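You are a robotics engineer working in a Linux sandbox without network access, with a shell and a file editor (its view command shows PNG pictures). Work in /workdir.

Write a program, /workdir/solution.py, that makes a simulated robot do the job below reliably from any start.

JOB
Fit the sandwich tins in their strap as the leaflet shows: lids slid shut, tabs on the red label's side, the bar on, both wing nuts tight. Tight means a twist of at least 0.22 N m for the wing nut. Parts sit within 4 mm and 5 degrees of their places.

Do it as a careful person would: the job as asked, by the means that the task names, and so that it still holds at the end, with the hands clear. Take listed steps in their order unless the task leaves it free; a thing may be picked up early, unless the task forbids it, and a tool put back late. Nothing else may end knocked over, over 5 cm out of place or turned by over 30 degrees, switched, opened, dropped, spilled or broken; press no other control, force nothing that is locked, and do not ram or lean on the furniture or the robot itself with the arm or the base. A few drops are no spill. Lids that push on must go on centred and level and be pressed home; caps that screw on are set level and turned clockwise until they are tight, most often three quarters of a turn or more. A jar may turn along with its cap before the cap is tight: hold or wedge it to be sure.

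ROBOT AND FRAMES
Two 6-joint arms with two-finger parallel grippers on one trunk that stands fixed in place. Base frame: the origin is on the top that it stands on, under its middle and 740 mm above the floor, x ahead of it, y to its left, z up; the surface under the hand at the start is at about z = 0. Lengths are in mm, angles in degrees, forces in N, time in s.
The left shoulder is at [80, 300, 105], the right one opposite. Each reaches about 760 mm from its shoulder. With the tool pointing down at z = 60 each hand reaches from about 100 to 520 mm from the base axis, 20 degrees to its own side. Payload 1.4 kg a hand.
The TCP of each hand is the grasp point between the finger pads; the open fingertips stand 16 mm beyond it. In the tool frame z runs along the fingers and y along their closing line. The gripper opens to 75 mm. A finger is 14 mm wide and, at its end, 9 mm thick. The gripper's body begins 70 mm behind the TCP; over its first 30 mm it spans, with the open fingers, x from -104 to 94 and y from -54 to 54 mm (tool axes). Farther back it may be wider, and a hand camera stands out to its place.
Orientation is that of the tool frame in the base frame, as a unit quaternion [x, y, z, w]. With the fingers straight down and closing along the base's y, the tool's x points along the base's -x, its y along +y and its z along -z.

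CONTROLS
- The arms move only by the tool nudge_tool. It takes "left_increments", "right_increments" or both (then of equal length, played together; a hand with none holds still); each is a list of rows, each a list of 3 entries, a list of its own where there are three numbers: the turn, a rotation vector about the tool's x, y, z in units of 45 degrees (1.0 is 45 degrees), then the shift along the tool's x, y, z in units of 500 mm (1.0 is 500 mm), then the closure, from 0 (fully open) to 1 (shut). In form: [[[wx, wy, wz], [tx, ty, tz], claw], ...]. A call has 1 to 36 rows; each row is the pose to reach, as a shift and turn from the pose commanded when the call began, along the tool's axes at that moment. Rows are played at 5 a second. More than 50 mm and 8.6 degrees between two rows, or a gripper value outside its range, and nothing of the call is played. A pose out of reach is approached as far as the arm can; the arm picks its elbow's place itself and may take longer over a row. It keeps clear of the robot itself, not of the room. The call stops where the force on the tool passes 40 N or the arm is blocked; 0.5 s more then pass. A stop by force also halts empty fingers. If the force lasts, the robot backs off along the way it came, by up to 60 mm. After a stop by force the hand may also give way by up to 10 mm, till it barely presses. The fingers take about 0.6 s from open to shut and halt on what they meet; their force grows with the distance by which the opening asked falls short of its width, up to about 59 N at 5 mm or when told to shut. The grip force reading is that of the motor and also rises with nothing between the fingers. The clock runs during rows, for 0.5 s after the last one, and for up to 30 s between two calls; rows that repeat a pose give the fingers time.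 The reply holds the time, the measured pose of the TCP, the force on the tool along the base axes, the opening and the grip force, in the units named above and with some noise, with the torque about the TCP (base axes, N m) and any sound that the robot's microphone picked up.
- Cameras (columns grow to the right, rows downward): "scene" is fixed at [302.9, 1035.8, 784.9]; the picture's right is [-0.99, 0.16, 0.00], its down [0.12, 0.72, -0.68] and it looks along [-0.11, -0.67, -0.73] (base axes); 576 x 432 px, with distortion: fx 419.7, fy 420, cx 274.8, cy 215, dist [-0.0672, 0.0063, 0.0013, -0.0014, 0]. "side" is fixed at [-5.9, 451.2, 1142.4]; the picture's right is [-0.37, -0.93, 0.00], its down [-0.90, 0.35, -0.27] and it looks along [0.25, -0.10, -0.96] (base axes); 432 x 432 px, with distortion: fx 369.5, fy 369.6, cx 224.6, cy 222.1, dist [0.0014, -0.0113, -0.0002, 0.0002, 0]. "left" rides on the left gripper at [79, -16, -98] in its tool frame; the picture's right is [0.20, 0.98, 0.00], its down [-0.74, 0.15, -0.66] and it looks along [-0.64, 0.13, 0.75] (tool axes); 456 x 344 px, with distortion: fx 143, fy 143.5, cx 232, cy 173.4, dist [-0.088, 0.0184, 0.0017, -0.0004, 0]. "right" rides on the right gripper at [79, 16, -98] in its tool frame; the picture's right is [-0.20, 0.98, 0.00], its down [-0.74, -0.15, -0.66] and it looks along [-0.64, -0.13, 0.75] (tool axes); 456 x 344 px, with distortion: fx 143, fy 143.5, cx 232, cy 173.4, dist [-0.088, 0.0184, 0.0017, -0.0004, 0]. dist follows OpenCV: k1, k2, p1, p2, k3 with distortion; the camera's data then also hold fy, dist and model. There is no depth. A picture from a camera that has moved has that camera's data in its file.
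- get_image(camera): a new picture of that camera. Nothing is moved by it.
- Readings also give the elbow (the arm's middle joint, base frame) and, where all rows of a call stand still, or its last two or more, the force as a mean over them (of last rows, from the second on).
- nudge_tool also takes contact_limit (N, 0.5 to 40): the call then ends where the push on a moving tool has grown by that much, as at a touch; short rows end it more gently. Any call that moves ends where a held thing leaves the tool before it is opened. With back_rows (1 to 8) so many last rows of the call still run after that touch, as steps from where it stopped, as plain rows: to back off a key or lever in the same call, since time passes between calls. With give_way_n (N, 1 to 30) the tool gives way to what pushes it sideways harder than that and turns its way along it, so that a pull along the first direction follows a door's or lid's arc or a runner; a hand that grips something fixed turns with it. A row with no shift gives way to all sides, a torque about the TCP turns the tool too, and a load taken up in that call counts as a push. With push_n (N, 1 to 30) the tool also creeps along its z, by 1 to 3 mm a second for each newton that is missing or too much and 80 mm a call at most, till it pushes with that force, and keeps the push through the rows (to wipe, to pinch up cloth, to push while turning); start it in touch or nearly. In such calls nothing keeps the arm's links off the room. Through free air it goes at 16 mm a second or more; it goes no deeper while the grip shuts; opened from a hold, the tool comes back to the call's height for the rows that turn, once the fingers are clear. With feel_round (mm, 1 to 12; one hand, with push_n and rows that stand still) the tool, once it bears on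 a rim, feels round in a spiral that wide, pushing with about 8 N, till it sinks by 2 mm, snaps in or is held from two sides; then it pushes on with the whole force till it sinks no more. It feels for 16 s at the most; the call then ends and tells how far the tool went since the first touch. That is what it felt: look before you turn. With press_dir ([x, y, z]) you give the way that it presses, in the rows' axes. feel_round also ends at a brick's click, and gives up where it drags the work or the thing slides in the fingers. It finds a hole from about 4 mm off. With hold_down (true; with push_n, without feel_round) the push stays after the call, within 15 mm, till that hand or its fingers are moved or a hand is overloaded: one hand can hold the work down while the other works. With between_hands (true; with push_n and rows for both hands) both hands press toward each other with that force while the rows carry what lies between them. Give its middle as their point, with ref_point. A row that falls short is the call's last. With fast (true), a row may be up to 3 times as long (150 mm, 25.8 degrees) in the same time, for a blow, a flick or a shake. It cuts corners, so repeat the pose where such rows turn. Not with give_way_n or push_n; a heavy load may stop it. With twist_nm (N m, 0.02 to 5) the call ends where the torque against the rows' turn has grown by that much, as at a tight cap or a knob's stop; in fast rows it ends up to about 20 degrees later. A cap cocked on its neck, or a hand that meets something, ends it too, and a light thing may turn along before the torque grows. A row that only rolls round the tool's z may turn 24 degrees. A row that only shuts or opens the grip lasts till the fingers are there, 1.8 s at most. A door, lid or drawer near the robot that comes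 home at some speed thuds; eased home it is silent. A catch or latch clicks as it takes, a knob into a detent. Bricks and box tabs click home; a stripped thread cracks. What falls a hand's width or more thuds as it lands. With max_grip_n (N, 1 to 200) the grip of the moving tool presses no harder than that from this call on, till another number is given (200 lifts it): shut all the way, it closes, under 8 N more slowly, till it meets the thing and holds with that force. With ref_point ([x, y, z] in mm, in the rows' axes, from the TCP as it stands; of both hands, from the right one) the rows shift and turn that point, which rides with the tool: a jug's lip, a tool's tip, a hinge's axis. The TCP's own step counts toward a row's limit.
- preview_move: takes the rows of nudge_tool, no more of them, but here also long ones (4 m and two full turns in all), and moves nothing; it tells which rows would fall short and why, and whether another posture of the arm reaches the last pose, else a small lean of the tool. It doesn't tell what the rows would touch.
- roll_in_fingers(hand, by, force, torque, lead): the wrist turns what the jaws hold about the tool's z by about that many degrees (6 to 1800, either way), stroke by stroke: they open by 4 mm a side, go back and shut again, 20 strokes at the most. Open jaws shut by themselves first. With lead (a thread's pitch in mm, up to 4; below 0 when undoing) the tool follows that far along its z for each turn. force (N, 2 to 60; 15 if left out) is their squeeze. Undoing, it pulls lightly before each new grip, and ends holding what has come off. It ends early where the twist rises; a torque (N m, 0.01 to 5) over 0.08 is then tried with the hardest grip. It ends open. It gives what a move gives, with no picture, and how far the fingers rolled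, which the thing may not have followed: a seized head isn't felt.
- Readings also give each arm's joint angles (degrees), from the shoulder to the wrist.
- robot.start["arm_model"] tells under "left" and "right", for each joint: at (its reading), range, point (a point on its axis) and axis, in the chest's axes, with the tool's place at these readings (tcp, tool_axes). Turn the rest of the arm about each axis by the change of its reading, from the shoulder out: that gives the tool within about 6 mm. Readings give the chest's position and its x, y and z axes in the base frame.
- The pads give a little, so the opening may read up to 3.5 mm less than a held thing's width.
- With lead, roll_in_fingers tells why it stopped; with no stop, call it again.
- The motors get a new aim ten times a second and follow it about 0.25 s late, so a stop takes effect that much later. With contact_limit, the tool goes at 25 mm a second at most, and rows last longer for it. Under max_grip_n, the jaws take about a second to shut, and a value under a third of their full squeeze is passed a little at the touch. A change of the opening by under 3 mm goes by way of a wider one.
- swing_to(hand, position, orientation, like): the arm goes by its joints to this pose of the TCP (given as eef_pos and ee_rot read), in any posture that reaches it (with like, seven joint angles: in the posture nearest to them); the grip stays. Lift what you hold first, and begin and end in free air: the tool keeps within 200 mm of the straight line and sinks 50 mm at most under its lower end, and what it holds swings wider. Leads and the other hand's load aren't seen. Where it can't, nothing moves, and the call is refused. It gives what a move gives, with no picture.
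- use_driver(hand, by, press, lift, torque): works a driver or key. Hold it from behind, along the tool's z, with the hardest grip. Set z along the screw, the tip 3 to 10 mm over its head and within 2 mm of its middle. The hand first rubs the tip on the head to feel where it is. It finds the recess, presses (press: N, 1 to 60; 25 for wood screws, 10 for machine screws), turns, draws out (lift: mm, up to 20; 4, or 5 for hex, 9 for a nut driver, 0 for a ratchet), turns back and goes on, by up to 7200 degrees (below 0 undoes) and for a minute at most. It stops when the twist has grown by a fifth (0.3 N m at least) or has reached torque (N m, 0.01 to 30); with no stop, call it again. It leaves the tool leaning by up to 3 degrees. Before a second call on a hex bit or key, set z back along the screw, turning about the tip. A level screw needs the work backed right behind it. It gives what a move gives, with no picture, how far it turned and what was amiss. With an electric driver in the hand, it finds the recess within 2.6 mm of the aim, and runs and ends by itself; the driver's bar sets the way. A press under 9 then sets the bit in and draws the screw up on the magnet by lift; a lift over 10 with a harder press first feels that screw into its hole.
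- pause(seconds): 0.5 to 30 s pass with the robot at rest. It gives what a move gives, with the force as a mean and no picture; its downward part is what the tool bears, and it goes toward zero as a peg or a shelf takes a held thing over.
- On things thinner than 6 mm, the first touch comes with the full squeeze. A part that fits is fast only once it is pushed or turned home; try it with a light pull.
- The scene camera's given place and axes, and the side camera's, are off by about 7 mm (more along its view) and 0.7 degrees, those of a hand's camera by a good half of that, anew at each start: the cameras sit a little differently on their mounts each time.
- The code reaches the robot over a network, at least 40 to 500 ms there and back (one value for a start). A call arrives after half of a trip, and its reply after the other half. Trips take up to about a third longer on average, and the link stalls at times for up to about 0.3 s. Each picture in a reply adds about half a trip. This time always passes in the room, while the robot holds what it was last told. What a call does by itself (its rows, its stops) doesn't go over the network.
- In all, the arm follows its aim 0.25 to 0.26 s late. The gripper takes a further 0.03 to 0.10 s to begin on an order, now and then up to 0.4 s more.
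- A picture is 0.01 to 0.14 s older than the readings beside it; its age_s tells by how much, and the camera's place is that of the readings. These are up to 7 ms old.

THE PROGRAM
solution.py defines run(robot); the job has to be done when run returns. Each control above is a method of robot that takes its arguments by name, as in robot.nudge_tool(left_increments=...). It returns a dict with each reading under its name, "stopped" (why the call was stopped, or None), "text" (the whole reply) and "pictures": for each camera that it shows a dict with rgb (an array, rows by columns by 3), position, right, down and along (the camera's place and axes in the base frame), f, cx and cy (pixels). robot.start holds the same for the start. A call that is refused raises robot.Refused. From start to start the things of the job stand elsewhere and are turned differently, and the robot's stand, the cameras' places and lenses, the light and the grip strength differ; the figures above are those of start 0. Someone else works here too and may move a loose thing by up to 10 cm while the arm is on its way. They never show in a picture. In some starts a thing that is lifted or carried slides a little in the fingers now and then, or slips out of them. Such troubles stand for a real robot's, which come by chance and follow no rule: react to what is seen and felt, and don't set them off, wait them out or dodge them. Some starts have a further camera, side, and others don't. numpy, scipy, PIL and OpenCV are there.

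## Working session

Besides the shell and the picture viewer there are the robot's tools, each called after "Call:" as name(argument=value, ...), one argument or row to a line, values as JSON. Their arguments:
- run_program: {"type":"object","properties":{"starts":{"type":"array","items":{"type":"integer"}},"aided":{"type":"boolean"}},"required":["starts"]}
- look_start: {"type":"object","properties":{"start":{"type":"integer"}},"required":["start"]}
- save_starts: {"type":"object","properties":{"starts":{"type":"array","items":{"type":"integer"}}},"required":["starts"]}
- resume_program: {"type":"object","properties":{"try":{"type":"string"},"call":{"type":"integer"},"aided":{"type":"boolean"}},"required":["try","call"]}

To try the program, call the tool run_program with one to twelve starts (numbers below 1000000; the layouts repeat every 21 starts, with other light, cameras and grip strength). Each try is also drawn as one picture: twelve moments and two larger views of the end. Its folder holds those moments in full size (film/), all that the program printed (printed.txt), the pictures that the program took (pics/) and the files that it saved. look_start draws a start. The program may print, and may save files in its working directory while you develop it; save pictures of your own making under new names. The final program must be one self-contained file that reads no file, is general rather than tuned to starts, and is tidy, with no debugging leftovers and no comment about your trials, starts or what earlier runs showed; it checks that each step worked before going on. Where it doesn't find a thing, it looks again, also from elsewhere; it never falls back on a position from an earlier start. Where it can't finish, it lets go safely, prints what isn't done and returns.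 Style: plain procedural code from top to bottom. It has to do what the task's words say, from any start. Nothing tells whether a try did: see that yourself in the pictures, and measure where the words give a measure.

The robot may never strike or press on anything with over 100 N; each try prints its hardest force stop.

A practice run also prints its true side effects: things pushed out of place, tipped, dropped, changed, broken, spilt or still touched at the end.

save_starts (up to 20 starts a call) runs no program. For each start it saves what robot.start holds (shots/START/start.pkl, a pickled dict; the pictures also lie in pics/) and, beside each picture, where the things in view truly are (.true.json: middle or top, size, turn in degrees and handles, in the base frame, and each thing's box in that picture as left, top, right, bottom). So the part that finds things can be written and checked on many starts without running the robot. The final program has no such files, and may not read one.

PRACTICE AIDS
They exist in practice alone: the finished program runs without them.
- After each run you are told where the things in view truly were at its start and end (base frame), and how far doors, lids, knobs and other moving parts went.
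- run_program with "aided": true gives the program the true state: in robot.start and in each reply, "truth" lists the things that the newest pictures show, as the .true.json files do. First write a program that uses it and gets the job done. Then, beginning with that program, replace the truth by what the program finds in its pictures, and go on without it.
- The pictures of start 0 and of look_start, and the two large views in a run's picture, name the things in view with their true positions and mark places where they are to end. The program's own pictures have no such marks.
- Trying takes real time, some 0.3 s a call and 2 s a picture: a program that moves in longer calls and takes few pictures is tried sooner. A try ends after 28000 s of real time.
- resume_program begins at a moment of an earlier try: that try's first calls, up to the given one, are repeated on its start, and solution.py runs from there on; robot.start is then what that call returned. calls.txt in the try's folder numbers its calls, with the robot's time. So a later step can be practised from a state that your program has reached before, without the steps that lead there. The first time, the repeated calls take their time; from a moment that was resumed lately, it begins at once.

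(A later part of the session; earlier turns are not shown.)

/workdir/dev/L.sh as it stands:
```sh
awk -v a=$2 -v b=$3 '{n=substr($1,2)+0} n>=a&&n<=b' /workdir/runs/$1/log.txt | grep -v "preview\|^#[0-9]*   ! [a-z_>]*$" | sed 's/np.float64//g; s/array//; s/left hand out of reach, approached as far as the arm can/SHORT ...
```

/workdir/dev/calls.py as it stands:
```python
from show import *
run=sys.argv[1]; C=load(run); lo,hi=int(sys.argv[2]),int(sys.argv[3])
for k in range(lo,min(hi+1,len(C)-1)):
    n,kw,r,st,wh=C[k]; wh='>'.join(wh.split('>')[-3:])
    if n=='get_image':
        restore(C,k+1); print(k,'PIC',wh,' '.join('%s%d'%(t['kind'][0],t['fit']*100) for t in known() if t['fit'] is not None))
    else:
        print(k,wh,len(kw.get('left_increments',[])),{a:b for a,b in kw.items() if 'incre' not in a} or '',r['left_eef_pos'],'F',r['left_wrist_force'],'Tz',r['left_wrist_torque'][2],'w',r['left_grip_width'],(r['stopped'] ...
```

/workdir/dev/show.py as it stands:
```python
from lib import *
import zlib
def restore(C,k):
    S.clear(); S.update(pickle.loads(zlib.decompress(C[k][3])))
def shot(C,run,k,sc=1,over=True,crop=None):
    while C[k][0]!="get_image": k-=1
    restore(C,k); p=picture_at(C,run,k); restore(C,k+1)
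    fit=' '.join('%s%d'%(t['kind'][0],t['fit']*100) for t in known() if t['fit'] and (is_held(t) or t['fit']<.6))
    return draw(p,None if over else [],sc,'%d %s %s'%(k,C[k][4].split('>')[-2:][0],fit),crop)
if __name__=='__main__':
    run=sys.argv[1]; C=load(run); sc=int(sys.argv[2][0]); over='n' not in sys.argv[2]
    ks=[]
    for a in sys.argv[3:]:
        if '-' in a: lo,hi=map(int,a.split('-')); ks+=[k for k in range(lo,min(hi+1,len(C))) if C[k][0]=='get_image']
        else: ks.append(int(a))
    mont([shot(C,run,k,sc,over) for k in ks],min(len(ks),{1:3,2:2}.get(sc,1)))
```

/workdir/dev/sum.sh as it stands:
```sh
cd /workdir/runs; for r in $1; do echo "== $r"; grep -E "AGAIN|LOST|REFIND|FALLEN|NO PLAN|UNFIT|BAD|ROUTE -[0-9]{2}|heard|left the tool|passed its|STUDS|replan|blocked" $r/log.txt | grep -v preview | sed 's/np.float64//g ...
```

Call:
run_program(
  starts=[189,190,191,192,193,194,198,201,202,203,204,207],
)

```text
start 189: the program ran to its end; ended at 1274 s after 702 calls; force stops 0; side effects: none; picture: runs/050_start189/film.png
truly, at the start (base frame, mm): tin strap middle [315.0, 256.0, 39.0], turned -84.0 degrees; sandwich tin middle [217.0, 550.0, 24.0], turned -91.0 degrees; sliding lid middle [263.0, 6.0, 13.0], turned -95.0 degrees; sandwich tin middle [259.0, 664.0, 24.0], turned -88.0 degrees; sliding lid middle [259.0, -138.0, 13.0], turned -100.0 degrees; sandwich tin middle [374.0, 536.0, 24.0], turned -79.0 degrees; sliding lid middle [412.0, 3.0, 13.0], turned -88.0 degrees; sandwich tin middle [428.0, 678.0, 24.0], turned -72.0 degrees; sliding lid middle [457.0, -115.0, 13.0], turned -83.0 degrees; locking bar middle [433.0, 278.0, 18.0], turned -90.0 degrees; wing nut middle [171.0, 406.0, 11.0], turned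 -79.0 degrees; wing nut middle [191.0, 194.0, 11.0], turned -88.0 degrees; bar rest middle [433.0, 278.0, 7.0], turned -90.0 degrees; tin strap leaflet middle [586.0, 267.0, 133.0], turned -87.0 degrees
truly, at the end (base frame, mm): tin strap middle [313.0, 256.0, 39.0], turned -83.0 degrees; sandwich tin middle [329.0, 135.0, 27.0], turned -83.0 degrees; sliding lid middle [328.0, 135.0, 58.0], turned -83.0 degrees; sandwich tin middle [309.0, 297.0, 27.0], turned -82.0 degrees; sliding lid middle [308.0, 297.0, 58.0], turned -82.0 degrees; sandwich tin middle [319.0, 216.0, 27.0], turned -83.0 degrees; sliding lid middle [318.0, 216.0, 58.0], turned -83.0 degrees; sandwich tin middle [299.0, 379.0, 27.0], turned -83.0 degrees; sliding lid middle [298.0, 378.0, 58.0], turned -83.0 degrees; locking bar middle [314.0, 257.0, 57.0], turned -83.0 degrees; wing nut middle [291.0, 435.0, 72.0], turned -88.0 degrees; wing nut middle [335.0, 78.0, 72.0], turned -163.0 degrees

start 190: the program ran to its end; ended at 1328 s after 701 calls; force stops 0; side effects: none; picture: runs/050_start190/film.png
truly, at the start (base frame, mm): tin strap middle [312.0, 268.0, 39.0], turned -90.0 degrees; sandwich tin middle [277.0, 539.0, 24.0], turned -92.0 degrees; sliding lid middle [229.0, 12.0, 13.0], turned -89.0 degrees; sandwich tin middle [176.0, 666.0, 24.0], turned -104.0 degrees; sliding lid middle [248.0, -133.0, 13.0], turned -56.0 degrees; sandwich tin middle [440.0, 543.0, 24.0], turned -81.0 degrees; sliding lid middle [372.0, -5.0, 13.0], turned -83.0 degrees; sandwich tin middle [332.0, 682.0, 24.0], turned -94.0 degrees; sliding lid middle [416.0, -110.0, 13.0], turned -79.0 degrees; locking bar middle [440.0, 276.0, 18.0], turned -95.0 degrees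; wing nut middle [125.0, 403.0, 11.0], turned -87.0 degrees; wing nut middle [161.0, 198.0, 11.0], turned -34.0 degrees; bar rest middle [440.0, 276.0, 7.0], turned -95.0 degrees; tin strap leaflet middle [605.0, 258.0, 133.0], turned -85.0 degrees
truly, at the end (base frame, mm): tin strap middle [312.0, 268.0, 39.0], turned -90.0 degrees; sandwich tin middle [312.0, 145.0, 27.0], turned -91.0 degrees; sliding lid middle [311.0, 145.0, 58.0], turned -90.0 degrees; sandwich tin middle [312.0, 228.0, 27.0], turned 90.0 degrees; sliding lid middle [312.0, 307.0, 58.0], turned -90.0 degrees; sandwich tin middle [313.0, 308.0, 27.0], turned -90.0 degrees; sliding lid middle [311.0, 228.0, 58.0], turned -91.0 degrees; sandwich tin middle [314.0, 390.0, 27.0], turned -90.0 degrees; sliding lid middle [313.0, 389.0, 58.0], turned -90.0 degrees; locking bar middle [312.0, 269.0, 57.0], turned -91.0 degrees; wing nut middle [313.0, 448.0, 72.0], turned -95.0 degrees; wing nut middle [310.0, 88.0, 72.0], turned 17.0 degrees; bar rest middle [440.0, 276.0, 7.0], turned -95.0 degrees

start 191: the program ran to its end; ended at 1376 s after 716 calls; force stops 0; side effects: none; picture: runs/050_start191/film.png
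truly, at the start (base frame, mm): tin strap middle [313.0, 270.0, 39.0], turned -90.0 degrees; sandwich tin middle [264.0, 535.0, 24.0], turned -73.0 degrees; sliding lid middle [224.0, -5.0, 13.0], turned -93.0 degrees; sandwich tin middle [160.0, 652.0, 24.0], turned -99.0 degrees; sliding lid middle [172.0, -108.0, 13.0], turned -97.0 degrees; sandwich tin middle [415.0, 523.0, 24.0], turned -91.0 degrees; sliding lid middle [381.0, 4.0, 13.0], turned -95.0 degrees; sandwich tin middle [457.0, 652.0, 24.0], turned -78.0 degrees; sliding lid middle [473.0, -100.0, 13.0], turned -120.0 degrees; locking bar middle [441.0, 275.0, 18.0], turned -95.0 degrees; wing nut middle [136.0, 343.0, 11.0], turned -89.0 degrees; wing nut middle [119.0, 85.0, 11.0], turned -59.0 degrees; bar rest middle [441.0, 275.0, 7.0], turned -95.0 degrees; tin strap leaflet middle [608.0, 264.0, 133.0], turned -91.0 degrees
truly, at the end (base frame, mm): tin strap middle [313.0, 270.0, 39.0], turned -90.0 degrees; sandwich tin middle [313.0, 148.0, 27.0], turned -90.0 degrees; sliding lid middle [312.0, 149.0, 58.0], turned -90.0 degrees; sandwich tin middle [313.0, 230.0, 27.0], turned 90.0 degrees; sliding lid middle [313.0, 230.0, 58.0], turned -90.0 degrees; sandwich tin middle [313.0, 312.0, 27.0], turned -90.0 degrees; sliding lid middle [312.0, 312.0, 58.0], turned -89.0 degrees; sandwich tin middle [314.0, 392.0, 27.0], turned -90.0 degrees; sliding lid middle [312.0, 392.0, 58.0], turned -90.0 degrees; locking bar middle [312.0, 269.0, 57.0], turned -90.0 degrees; wing nut middle [313.0, 450.0, 72.0], turned -93.0 degrees; wing nut middle [312.0, 90.0, 72.0], turned 15.0 degrees

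start 192: the program ran to its end; ended at 1118 s after 622 calls; force stops 0; side effects: none; picture: runs/050_start192/film.png
truly, at the start (base frame, mm): tin strap middle [317.0, 259.0, 39.0], turned -95.0 degrees; sandwich tin middle [280.0, 541.0, 24.0], turned -93.0 degrees; sliding lid middle [221.0, -7.0, 13.0], turned -96.0 degrees; sandwich tin middle [249.0, 632.0, 24.0], turned -108.0 degrees; sliding lid middle [218.0, -121.0, 13.0], turned -64.0 degrees; sandwich tin middle [484.0, 516.0, 24.0], turned -119.0 degrees; sliding lid middle [375.0, -7.0, 13.0], turned -95.0 degrees; sandwich tin middle [442.0, 647.0, 24.0], turned -112.0 degrees; sliding lid middle [352.0, -146.0, 13.0], turned -83.0 degrees; locking bar middle [430.0, 253.0, 18.0], turned -88.0 degrees; wing nut middle [212.0, 385.0, 11.0], turned -131.0 degrees; wing nut middle [90.0, 119.0, 11.0], turned -34.0 degrees; bar rest middle [430.0, 253.0, 7.0], turned -88.0 degrees; tin strap leaflet middle [576.0, 170.0, 133.0], turned -91.0 degrees
truly, at the end (base frame, mm): tin strap middle [316.0, 258.0, 39.0], turned -95.0 degrees; sandwich tin middle [307.0, 136.0, 27.0], turned -95.0 degrees; sliding lid middle [306.0, 136.0, 58.0], turned -95.0 degrees; sandwich tin middle [313.0, 218.0, 27.0], turned 85.0 degrees; sliding lid middle [318.0, 299.0, 58.0], turned -94.0 degrees; sandwich tin middle [320.0, 298.0, 27.0], turned -95.0 degrees; sliding lid middle [313.0, 218.0, 58.0], turned -94.0 degrees; sandwich tin middle [327.0, 380.0, 27.0], turned 85.0 degrees; sliding lid middle [326.0, 380.0, 58.0], turned -95.0 degrees; locking bar middle [317.0, 259.0, 57.0], turned -95.0 degrees; wing nut middle [330.0, 438.0, 72.0], turned 79.0 degrees; wing nut middle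 [301.0, 79.0, 72.0], turned 11.0 degrees; bar rest middle [430.0, 253.0, 7.0], turned -88.0 degrees

start 193: the program ran to its end; ended at 1275 s after 638 calls; force stops 0; side effects: none; picture: runs/050_start193/film.png
truly, at the start (base frame, mm): tin strap middle [319.0, 258.0, 39.0], turned -95.0 degrees; sandwich tin middle [270.0, 542.0, 24.0], turned -69.0 degrees; sliding lid middle [232.0, -4.0, 13.0], turned -90.0 degrees; sandwich tin middle [221.0, 665.0, 24.0], turned -109.0 degrees; sliding lid middle [223.0, -113.0, 13.0], turned -105.0 degrees; sandwich tin middle [409.0, 531.0, 24.0], turned -90.0 degrees; sliding lid middle [403.0, 6.0, 13.0], turned -83.0 degrees; sandwich tin middle [363.0, 643.0, 24.0], turned -106.0 degrees; sliding lid middle [354.0, -141.0, 13.0], turned -98.0 degrees; locking bar middle [433.0, 270.0, 18.0], turned -90.0 degrees; wing nut middle [158.0, 415.0, 11.0], turned -77.0 degrees; wing nut middle [145.0, 134.0, 11.0], turned -46.0 degrees; bar rest middle [433.0, 270.0, 7.0], turned -90.0 degrees; tin strap leaflet middle [600.0, 297.0, 133.0], turned -84.0 degrees
truly, at the end (base frame, mm): tin strap middle [320.0, 258.0, 39.0], turned -95.0 degrees; sandwich tin middle [310.0, 135.0, 27.0], turned -95.0 degrees; sliding lid middle [309.0, 136.0, 58.0], turned -95.0 degrees; sandwich tin middle [317.0, 216.0, 27.0], turned 85.0 degrees; sliding lid middle [316.0, 215.0, 58.0], turned -95.0 degrees; sandwich tin middle [324.0, 297.0, 27.0], turned -95.0 degrees; sliding lid middle [323.0, 297.0, 58.0], turned -95.0 degrees; sandwich tin middle [330.0, 381.0, 27.0], turned 86.0 degrees; sliding lid middle [329.0, 380.0, 58.0], turned -94.0 degrees; locking bar middle [320.0, 258.0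, 57.0], turned -95.0 degrees; wing nut middle [335.0, 437.0, 72.0], turned -97.0 degrees; wing nut middle [304.0, 78.0, 72.0], turned -170.0 degrees

start 194: the program ran to its end; ended at 1485 s after 839 calls; force stops 0; side effects: none; picture: runs/050_start194/film.png
truly, at the start (base frame, mm): tin strap middle [306.0, 274.0, 39.0], turned -87.0 degrees; sandwich tin middle [222.0, 545.0, 24.0], turned -92.0 degrees; sliding lid middle [267.0, 2.0, 13.0], turned -102.0 degrees; sandwich tin middle [146.0, 650.0, 24.0], turned -78.0 degrees; sliding lid middle [268.0, -146.0, 13.0], turned -59.0 degrees; sandwich tin middle [384.0, 530.0, 24.0], turned -92.0 degrees; sliding lid middle [413.0, 10.0, 13.0], turned -91.0 degrees; sandwich tin middle [458.0, 665.0, 24.0], turned -85.0 degrees; sliding lid middle [464.0, -119.0, 13.0], turned -99.0 degrees; locking bar middle [432.0, 292.0, 18.0], turned -87.0 degrees; wing nut middle [112.0, 401.0, 11.0], turned -79.0 degrees; wing nut middle [183.0, 148.0, 11.0], turned -43.0 degrees; bar rest middle [432.0, 292.0, 7.0], turned -87.0 degrees; tin strap leaflet middle [601.0, 288.0, 133.0], turned -83.0 degrees
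truly, at the end (base frame, mm): tin strap middle [305.0, 274.0, 39.0], turned -86.0 degrees; sandwich tin middle [314.0, 152.0, 27.0], turned -86.0 degrees; sliding lid middle [313.0, 153.0, 58.0], turned -86.0 degrees; sandwich tin middle [308.0, 234.0, 27.0], turned -86.0 degrees; sliding lid middle [302.0, 313.0, 58.0], turned -86.0 degrees; sandwich tin middle [303.0, 314.0, 27.0], turned -86.0 degrees; sliding lid middle [307.0, 234.0, 58.0], turned -86.0 degrees; sandwich tin middle [298.0, 397.0, 27.0], turned -86.0 degrees; sliding lid middle [297.0, 396.0, 58.0], turned -86.0 degrees; locking bar middle [305.0, 273.0, 57.0], turned -86.0 degrees; wing nut middle [293.0, 454.0, 72.0], turned -91.0 degrees; wing nut middle [316.0, 94.0, 72.0], turned 19.0 degrees

start 198: the program ran to its end; ended at 1326 s after 679 calls; force stops 0; side effects: none; picture: runs/050_start198/film.png
truly, at the start (base frame, mm): tin strap middle [332.0, 288.0, 39.0], turned -92.0 degrees; sandwich tin middle [243.0, 543.0, 24.0], turned -94.0 degrees; sliding lid middle [186.0, 12.0, 13.0], turned -92.0 degrees; sandwich tin middle [272.0, 678.0, 24.0], turned -86.0 degrees; sliding lid middle [206.0, -123.0, 13.0], turned -91.0 degrees; sandwich tin middle [391.0, 545.0, 24.0], turned -75.0 degrees; sliding lid middle [327.0, 25.0, 13.0], turned -89.0 degrees; sandwich tin middle [471.0, 631.0, 24.0], turned -88.0 degrees; sliding lid middle [371.0, -137.0, 13.0], turned -83.0 degrees; locking bar middle [444.0, 267.0, 18.0], turned -90.0 degrees; wing nut middle [202.0, 334.0, 11.0], turned -90.0 degrees; wing nut middle [203.0, 109.0, 11.0], turned -76.0 degrees; bar rest middle [444.0, 267.0, 7.0], turned -90.0 degrees; tin strap leaflet middle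 [585.0, 262.0, 133.0], turned -91.0 degrees
truly, at the end (base frame, mm): tin strap middle [331.0, 288.0, 39.0], turned -92.0 degrees; sandwich tin middle [329.0, 166.0, 27.0], turned -92.0 degrees; sliding lid middle [328.0, 167.0, 58.0], turned -92.0 degrees; sandwich tin middle [333.0, 329.0, 27.0], turned -92.0 degrees; sliding lid middle [332.0, 328.0, 58.0], turned -91.0 degrees; sandwich tin middle [331.0, 248.0, 27.0], turned -92.0 degrees; sliding lid middle [330.0, 249.0, 58.0], turned -91.0 degrees; sandwich tin middle [335.0, 411.0, 27.0], turned -91.0 degrees; sliding lid middle [334.0, 411.0, 58.0], turned -90.0 degrees; locking bar middle [332.0, 289.0, 57.0], turned -91.0 degrees; wing nut middle [336.0, 468.0, 72.0], turned -90.0 degrees; wing nut middle [326.0, 108.0, 72.0], turned 21.0 degrees; bar rest middle [444.0, 267.0, 7.0], turned -90.0 degrees

start 201: the program ran to its end; ended at 1753 s after 1071 calls; force stops 0; side effects: none; picture: runs/050_start201/film.png
truly, at the start (base frame, mm): tin strap middle [326.0, 253.0, 39.0], turned -91.0 degrees; sandwich tin middle [204.0, 546.0, 24.0], turned -96.0 degrees; sliding lid middle [215.0, -2.0, 13.0], turned -94.0 degrees; sandwich tin middle [163.0, 656.0, 24.0], turned -77.0 degrees; sliding lid middle [220.0, -103.0, 13.0], turned -80.0 degrees; sandwich tin middle [391.0, 551.0, 24.0], turned -93.0 degrees; sliding lid middle [379.0, 4.0, 13.0], turned -84.0 degrees; sandwich tin middle [490.0, 631.0, 24.0], turned -96.0 degrees; sliding lid middle [506.0, -99.0, 13.0], turned -87.0 degrees; locking bar middle [425.0, 266.0, 18.0], turned -88.0 degrees; wing nut middle [120.0, 416.0, 11.0], turned -97.0 degrees; wing nut middle [136.0, 97.0, 11.0], turned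 -104.0 degrees; bar rest middle [425.0, 266.0, 7.0], turned -88.0 degrees; tin strap leaflet middle [601.0, 286.0, 133.0], turned -98.0 degrees
truly, at the end (base frame, mm): tin strap middle [325.0, 253.0, 39.0], turned -91.0 degrees; sandwich tin middle [325.0, 131.0, 27.0], turned -91.0 degrees; sliding lid middle [323.0, 131.0, 58.0], turned -91.0 degrees; sandwich tin middle [325.0, 213.0, 27.0], turned -91.0 degrees; sliding lid middle [325.0, 213.0, 58.0], turned -91.0 degrees; sandwich tin middle [326.0, 294.0, 27.0], turned -90.0 degrees; sliding lid middle [325.0, 293.0, 58.0], turned -90.0 degrees; sandwich tin middle [327.0, 375.0, 27.0], turned -91.0 degrees; sliding lid middle [326.0, 375.0, 58.0], turned -91.0 degrees; locking bar middle [325.0, 253.0, 57.0], turned -91.0 degrees; wing nut middle [327.0, 433.0, 72.0], turned -102.0 degrees; wing nut middle [323.0, 73.0, 72.0], turned -169.0 degrees

start 202: the program ran to its end; ended at 1516 s after 827 calls; force stops 0; side effects: none; picture: runs/050_start202/film.png
truly, at the start (base frame, mm): tin strap middle [401.0, 202.0, 39.0], turned -135.0 degrees; sandwich tin middle [581.0, 394.0, 24.0], turned -145.0 degrees; sliding lid middle [177.0, 45.0, 13.0], turned -136.0 degrees; sandwich tin middle [525.0, 545.0, 24.0], turned -146.0 degrees; sliding lid middle [125.0, -46.0, 13.0], turned -117.0 degrees; sandwich tin middle [726.0, 261.0, 24.0], turned -137.0 degrees; sliding lid middle [284.0, -82.0, 13.0], turned -134.0 degrees; sandwich tin middle [708.0, 465.0, 24.0], turned -154.0 degrees; sliding lid middle [235.0, -185.0, 13.0], turned -142.0 degrees; locking bar middle [481.0, 124.0, 18.0], turned -133.0 degrees; wing nut middle [484.0, 430.0, 11.0], turned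 174.0 degrees; wing nut middle [241.0, 253.0, 11.0], turned -78.0 degrees; tin strap leaflet middle [620.0, -29.0, 133.0], turned -141.0 degrees
truly, at the end (base frame, mm): tin strap middle [398.0, 205.0, 39.0], turned -134.0 degrees; sandwich tin middle [370.0, 174.0, 27.0], turned 46.0 degrees; sliding lid middle [312.0, 116.0, 58.0], turned -134.0 degrees; sandwich tin middle [313.0, 116.0, 27.0], turned -134.0 degrees; sliding lid middle [369.0, 175.0, 58.0], turned -134.0 degrees; sandwich tin middle [428.0, 235.0, 27.0], turned -134.0 degrees; sliding lid middle [427.0, 235.0, 58.0], turned -134.0 degrees; sandwich tin middle [484.0, 293.0, 27.0], turned -134.0 degrees; sliding lid middle [483.0, 293.0, 58.0], turned -134.0 degrees; locking bar middle [398.0, 205.0, 57.0], turned -134.0 degrees; wing nut middle [524.0, 335.0, 72.0], turned 60.0 degrees; wing nut middle [273.0, 76.0, 72.0], turned -171.0 degrees

start 203: the program ran to its end; ended at 1327 s after 829 calls; force stops 0; side effects: none; picture: runs/050_start203/film.png
truly, at the start (base frame, mm): tin strap middle [311.0, 257.0, 39.0], turned -94.0 degrees; sandwich tin middle [202.0, 524.0, 24.0], turned -89.0 degrees; sliding lid middle [229.0, 9.0, 13.0], turned -97.0 degrees; sandwich tin middle [206.0, 663.0, 24.0], turned -116.0 degrees; sliding lid middle [261.0, -144.0, 13.0], turned -95.0 degrees; sandwich tin middle [376.0, 526.0, 24.0], turned -92.0 degrees; sliding lid middle [368.0, 0.0, 13.0], turned -87.0 degrees; sandwich tin middle [432.0, 668.0, 24.0], turned -62.0 degrees; sliding lid middle [450.0, -132.0, 13.0], turned -64.0 degrees; locking bar middle [428.0, 283.0, 18.0], turned -87.0 degrees; wing nut middle [176.0, 392.0, 11.0], turned -83.0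 degrees; wing nut middle [134.0, 205.0, 11.0], turned -44.0 degrees; bar rest middle [428.0, 283.0, 7.0], turned -87.0 degrees; tin strap leaflet middle [594.0, 311.0, 133.0], turned -86.0 degrees
truly, at the end (base frame, mm): tin strap middle [310.0, 257.0, 39.0], turned -94.0 degrees; sandwich tin middle [302.0, 135.0, 27.0], turned -94.0 degrees; sliding lid middle [301.0, 136.0, 58.0], turned -94.0 degrees; sandwich tin middle [314.0, 298.0, 27.0], turned 86.0 degrees; sliding lid middle [313.0, 298.0, 58.0], turned -94.0 degrees; sandwich tin middle [308.0, 217.0, 27.0], turned -94.0 degrees; sliding lid middle [307.0, 217.0, 58.0], turned -94.0 degrees; sandwich tin middle [320.0, 379.0, 27.0], turned -94.0 degrees; sliding lid middle [319.0, 378.0, 58.0], turned -94.0 degrees; locking bar middle [310.0, 257.0, 57.0], turned -94.0 degrees; wing nut middle [324.0, 437.0, 72.0], turned -96.0 degrees; wing nut middle [296.0, 78.0, 72.0], turned 9.0 degrees; bar rest middle [428.0, 283.0, 7.0], turned -87.0 degrees

start 204: the program ran to its end; ended at 1553 s after 803 calls; force stops 0; side effects: none; picture: runs/050_start204/film.png
truly, at the start (base frame, mm): tin strap middle [435.0, 190.0, 39.0], turned -136.0 degrees; sandwich tin middle [554.0, 423.0, 24.0], turned -121.0 degrees; sliding lid middle [188.0, 26.0, 13.0], turned -144.0 degrees; sandwich tin middle [652.0, 480.0, 24.0], turned -144.0 degrees; sliding lid middle [116.0, -43.0, 13.0], turned -141.0 degrees; sandwich tin middle [690.0, 261.0, 24.0], turned -137.0 degrees; sliding lid middle [328.0, -80.0, 13.0], turned -137.0 degrees; sandwich tin middle [787.0, 341.0, 24.0], turned -123.0 degrees; sliding lid middle [191.0, -177.0, 13.0], turned -128.0 degrees; locking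 bar middle [496.0, 93.0, 18.0], turned -141.0 degrees; wing nut middle [328.0, 381.0, 11.0], turned -158.0 degrees; wing nut middle [192.0, 142.0, 11.0], turned -119.0 degrees; bar rest middle [496.0, 93.0, 7.0], turned -141.0 degrees; tin strap leaflet middle [576.0, -93.0, 133.0], turned -137.0 degrees
truly, at the end (base frame, mm): tin strap middle [435.0, 191.0, 39.0], turned -136.0 degrees; sandwich tin middle [347.0, 105.0, 27.0], turned -136.0 degrees; sliding lid middle [346.0, 105.0, 58.0], turned -136.0 degrees; sandwich tin middle [405.0, 161.0, 27.0], turned -136.0 degrees; sliding lid middle [404.0, 161.0, 58.0], turned -136.0 degrees; sandwich tin middle [466.0, 219.0, 27.0], turned -136.0 degrees; sliding lid middle [465.0, 219.0, 58.0], turned -136.0 degrees; sandwich tin middle [524.0, 275.0, 27.0], turned -135.0 degrees; sliding lid middle [523.0, 275.0, 58.0], turned -135.0 degrees; locking bar middle [436.0, 191.0, 57.0], turned -136.0 degrees; wing nut middle [565.0, 315.0, 72.0], turned 52.0 degrees; wing nut middle [305.0, 66.0, 72.0], turned -164.0 degrees; tin strap leaflet middle [576.0, -93.0, 133.0], turned -137.0 degrees

start 207: the program ran to its end; ended at 1494 s after 745 calls; force stops 0; side effects: none; picture: runs/050_start207/film.png
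truly, at the start (base frame, mm): tin strap middle [328.0, 287.0, 39.0], turned -93.0 degrees; sandwich tin middle [198.0, 541.0, 24.0], turned -76.0 degrees; sliding lid middle [259.0, 8.0, 13.0], turned -96.0 degrees; sandwich tin middle [260.0, 654.0, 24.0], turned -98.0 degrees; sliding lid middle [211.0, -125.0, 13.0], turned -50.0 degrees; sandwich tin middle [390.0, 548.0, 24.0], turned -103.0 degrees; sliding lid middle [471.0, -7.0, 13.0], turned -85.0 degrees; sandwich tin middle [522.0, 578.0, 24.0], turned -51.0 degrees; sliding lid middle [456.0, -104.0, 13.0], turned -78.0 degrees; locking bar middle [439.0, 255.0, 18.0], turned -90.0 degrees; wing nut middle [185.0, 404.0, 11.0], turned -99.0 degrees; wing nut middle [106.0, 182.0, 11.0], turned -98.0 degrees; bar rest middle [439.0, 255.0, 7.0], turned -90.0 degrees; tin strap leaflet middle [602.0, 271.0, 133.0], turned -86.0 degrees
truly, at the end (base frame, mm): tin strap middle [328.0, 286.0, 39.0], turned -94.0 degrees; sandwich tin middle [322.0, 165.0, 27.0], turned -94.0 degrees; sliding lid middle [320.0, 165.0, 58.0], turned -94.0 degrees; sandwich tin middle [327.0, 245.0, 27.0], turned 86.0 degrees; sliding lid middle [326.0, 244.0, 58.0], turned -94.0 degrees; sandwich tin middle [332.0, 327.0, 27.0], turned -93.0 degrees; sliding lid middle [331.0, 327.0, 58.0], turned -94.0 degrees; sandwich tin middle [337.0, 410.0, 27.0], turned -93.0 degrees; sliding lid middle [336.0, 410.0, 58.0], turned -93.0 degrees; locking bar middle [329.0, 286.0, 57.0], turned -94.0 degrees; wing nut middle [340.0, 466.0, 72.0], turned -114.0 degrees; wing nut middle [317.0, 107.0, 72.0], turned 18.0 degrees
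```

```bash
cd /workdir/dev; sed -i 's/|blocked"/|blocked|NEW ROUTE"/' sum.sh; bash sum.sh "050_*" 24; grep -h -E "^.{0,12}tight" ../runs/050_*/log.txt | awk '{printf "%s ", $3}'; echo; grep -h "wring" ../runs/050_*/log.txt | sed 's/.*\[//' | tr -d ']' | awk '{m=0; for(i=1;i<=NF;i++) if($i>m) m=$i; printf "%d ", m}'; grep -c "REFIND strap None" ../runs/050_*/log.txt | cut -d: -f2 | tr '\n' ' '
```

```text
== 050_start189
#276 AGAIN lid
== 050_start190
#65 REFIND tin (([  -3.6,   69.1,    0. ,   -0. ,   -0. , -170.1]), (0.58))
#65 REFIND tin (([  -3.6,   69.1,    0. ,   -0. ,   -0. , -170.1]), (0.58))
#71 FALLEN tin [(0.79), (0.78), (0.78), (0.76), (0.78)] [166.8 601.1   0.    0.    0.  170.3]
#71 replan tin 70.21 4.89
#151 REFIND strap None
#153 REFIND strap None
== 050_start191
== 050_start192
== 050_start193
== 050_start194
#237 AGAIN lid
#251 AGAIN lid
== 050_start198
#29 REFIND tin (([-56.9,  39.7,   0. ,   0. ,   0. ,   3.1]), (0.79))
#29 replan tin 69.59 3.09
#77   ! carry_to>carry_along  1 (left hand): the held thing left the tool
#79 LOST tin 0.7
#82 AGAIN tin
== 050_start201
#141 REFIND tin None
#143 REFIND tin (([-86. ,  27.9,   0. ,   0. ,   0. , -87.2]), (0.57))
#143 REFIND tin (([-86. ,  27.9,   0. ,   0. ,   0. , -87.2]), (0.57))
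#149 FALLEN tin [(0.89), (0.9), (0.84), (0.84), (0.84)] [498.  631.4   0.    0.    0.   -4.4]
#155 REFIND tin None
#157 REFIND tin None
#157 REFIND tin None
#163 FALLEN tin [(0.91), (0.91), (0.85), (0.85), (0.84)] [497.  630.5   0.    0.    0.   -4.5]
#324 REFIND lid None
#324 REFIND bar (([14.4, 10. ,  0. ,  0. , -0. ,  1. ]), (0.79))
#326 REFIND lid (([11.7, -3.7,  0. ,  0. ,  0. , -4.5]), (0.72))
#329 REFIND lid None
#329 REFIND lid None
#335 FALLEN lid [(0.86), (0.86), (0.81), (0.81), (0.81)] [511.9 -94.    0.   -0.    0.   -1.5]
#335 replan lid 16.34 1.34
#341 REFIND lid None
#343 REFIND lid None
#343 REFIND bar None
#343 REFIND lid None
#349 FALLEN lid [(0.66), (0.66), (0.59), (0.57), (0.6)] [ 521.8 -101.1   -0.     0.     0.    -0.1]
#490 AGAIN nut
== 050_start202
#393 AGAIN lid
#405 AGAIN lid
#446 AGAIN lid
#793 BAD WIDTH nut 21.7 14.8
== 050_start203
#29 REFIND tin (([-65.3,  -0.8,   0. ,   0. ,   0. ,   0.2]), (0.83))
#29 replan tin 65.43 0.24
#77   ! carry_to>carry_along  10 (left hand): the held thing left the tool
#79 LOST tin 0.0
#82 REFIND tin (([ 35.4,  23.5,   0. ,   0. ,   0. , 180. ]), (0.81))
#82 AGAIN tin
#414 replan nut 2.45 11.23
#437 ROUTE -17.53 [(17.228932766531216), (5.660695798162797)]
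== 050_start204
#192   ! carry_to>carry_along  10 (left hand): the held thing left the tool
#194 LOST tin 0.0
#197 REFIND tin (([  -4.7,   36.6,    0. ,   -0. ,   -0. , -176.6]), (0.78))
#197 AGAIN tin
#411 AGAIN lid
#472 REFIND nut (([ -68.6,  -35.7,    0. ,   -0. ,   -0. , -171.3]), (0.81))
#472 replan nut 77.42 8.69
== 050_start207
#42   ! carry_to>carry_along  7 (left hand): the held thing left the tool
#44 LOST tin 0.0
#47 REFIND tin (([ 7.9, 25.6,  0. ,  0. ,  0. ,  0.9]), (0.82))
#47 AGAIN tin
#104 NEW ROUTE 7.01 2.75
#449 LOST nut 2.7
True True True True True True True True True True True True True True True True True True True True True True True True 
33 36 33 34 21 35 35 33 34 31 36 35 39 29 34 34 35 35 35 33 35 37 38 29 30 0 2 0 0 0 0 0 0 0 0 0 0 
```

```bash
cd /workdir/dev; bash L.sh 050_start201 130 175 | cut -c1-110; python calls.py 050_start201 133 143 | cut -c1-170; bash L.sh 050_start201 312 365 | cut -c1-110;  python calls.py 050_start201 318 326 | cut -c1-170; python show.py 050_start201 1 137 139 141 155 322 324
```

```text
#131   ! lower>press stopped in row
#132 lower tin [-0.4 -0.1  0.2  0.1  0.1  0.1] 0.84 [-0.6, 0.5, -0.9]
#135 left tin [ 0.  40.8  2.1  0.  -0.   0. ] 0.86
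#135 plan tin 547 [(54, 56, 40, False)]
#141 REFIND tin None
#141 grip tin [ -7.7  -5.1 -16.8   1.    1.1  -0.9] 0.18 [0.8, 0.7, 0.3]
#143 REFIND tin (([-86. ,  27.9,   0. ,   0. ,   0. , -87.2]), (0.57))
#143 REFIND tin (([-86. ,  27.9,   0. ,   0. ,   0. , -87.2]), (0.57))
#149 FALLEN tin [(0.89), (0.9), (0.84), (0.84), (0.84)] [498.  631.4   0.    0.    0.   -4.4]
#149 plan tin 549 [(54, 56, 40, False)]
#155 REFIND tin None
#155 grip tin [-16.5  -0.5 -21.6   0.1   0.1  -0. ] 0.33 [3.5, 2.6, -0.9]
#157 REFIND tin None
#157 REFIND tin None
#163 FALLEN tin [(0.91), (0.91), (0.85), (0.85), (0.84)] [497.  630.5   0.    0.    0.   -4.5]
#163 plan tin 548 [(62, 56, 50, False)]
133 leave>let_go>set_opening 4  [328.1, 292.8, 47.6] F [-0.2, 0.4, -1.1] Tz -0.03 w 66.0 
134 seat_tin>leave>move 4  [330.6, 292.1, 91.3] F [-0.7, 0.3, -0.9] Tz 0.02 w 66.0 
135 PIC seat_tin>leave>look s69 t86 t84 t85 t80 l84 l84 b82
136 pick>grasp>set_opening 4  [330.8, 291.9, 91.7] F [1.0, 0.0, -0.3] Tz -0.04 w 69.2 
137 pick>grasp>travel 28  [509.8, 614.6, 75.7] F [3.3, 3.2, 0.8] Tz 0.02 w 69.2 
138 PIC grasp>locate>look t74
139 pick>grasp>move 3  [516.2, 623.9, 63.6] F [-3.5, -1.8, 1.9] Tz 0.02 w 69.2 
140 pick>grasp>ease 6 {'contact_limit': 6.0} [503.7, 609.2, 46.0] F [0.8, 0.7, 0.3] Tz -0.01 w 69.2 
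141 PIC pick>grasp>look t18
142 pick>grasp>move 3  [509.5, 614.7, 64.7] F [-0.2, -1.4, -0.8] Tz -0.01 w 69.2 
143 PIC grasp>locate>look t27
#314 left lid [ 0.  -0.5 43.6 -0.  -0.2 -0. ] 0.82
#314 plan lid 602 [(119, 3.8, 70, True)]
#324 REFIND lid None
#324 REFIND bar (([14.4, 10. ,  0. ,  0. , -0. ,  1. ]), (0.79))
#324 grip lid [-8.6 -2.9 -4.1  0.7 -1.7 -0.9] 0.29 [-2.5, 3.2, 0.4]
#326 REFIND lid (([11.7, -3.7,  0. ,  0. ,  0. , -4.5]), (0.72))
#326 plan lid 616 [(121, 3.8, 80, True)]
#329 REFIND lid None
#329 REFIND lid None
#335 FALLEN lid [(0.86), (0.86), (0.81), (0.81), (0.81)] [511.9 -94.    0.   -0.    0.   -1.5]
#335 replan lid 16.34 1.34
#335 plan lid 600 [(107, 61, 70, True)]
#340   ! grasp>ease stopped in row
#341 REFIND lid None
#341 grip lid [-33.5  -4.6 -31.8   2.3  -3.8  -2.7] 0.06 [-0.9, 1.6, 1.5]
#343 REFIND lid None
#343 REFIND bar None
#343 REFIND lid None
#349 FALLEN lid [(0.66), (0.66), (0.59), (0.57), (0.6)] [ 521.8 -101.1   -0.     0.     0.    -0.1]
#349 plan lid 612 [(120, 3.8, 80, True)]
#365 grip lid [ 2.1  1.   1.4 -0.4  0.3  0.1] 0.7 [0.4, 0.0, 1.2]
318 pick>grasp>move 3  [479.3, -79.7, 39.9] F [-0.3, 1.6, -0.1] Tz -0.01 w 23.8 
319 pick>grasp>ease 3 {'contact_limit': 6.0} [480.7, -80.7, 29.5] F [1.0, -1.3, 0.3] Tz 0.01 w 23.8 
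320 PIC pick>grasp>look l71 b81
321 pick>grasp>ease 7 {'contact_limit': 6.0} [475.2, -75.5, 6.6] F [1.3, -0.9, -0.4] Tz -0.01 w 23.8 
322 PIC pick>grasp>look l54 b82
323 pick>grasp>ease 1 {'contact_limit': 6.0} [482.7, -80.8, 15.8] F [-2.5, 3.2, 0.4] Tz -0.01 w 23.8 
324 PIC pick>grasp>look l29 b42
325 pick>grasp>move 6  [480.5, -78.1, 38.2] F [-1.4, 1.8, 0.1] Tz 0.0 w 23.8 
326 PIC grasp>locate>look l71 b45
```

```bash
cd /workdir; ls; ls runs | tail -15; wc -l src/*.py
```

```text
dev
pics
runs
shots
solution.py
src
src_v1
src_v2
src_v3
src_v4
src_v5
src_v6
src_v7
src_v8
start0
view
049_start187
049_start188
049_start200
050_start189
050_start190
050_start191
050_start192
050_start193
050_start194
050_start198
050_start201
050_start202
050_start203
050_start204
050_start207
  273 src/a_base.py
  313 src/b_see.py
  287 src/c_find.py
  180 src/d_room.py
  239 src/e_move.py
  413 src/f_handle.py
  231 src/g_steps.py
   56 src/h_run.py
 1992 total
```

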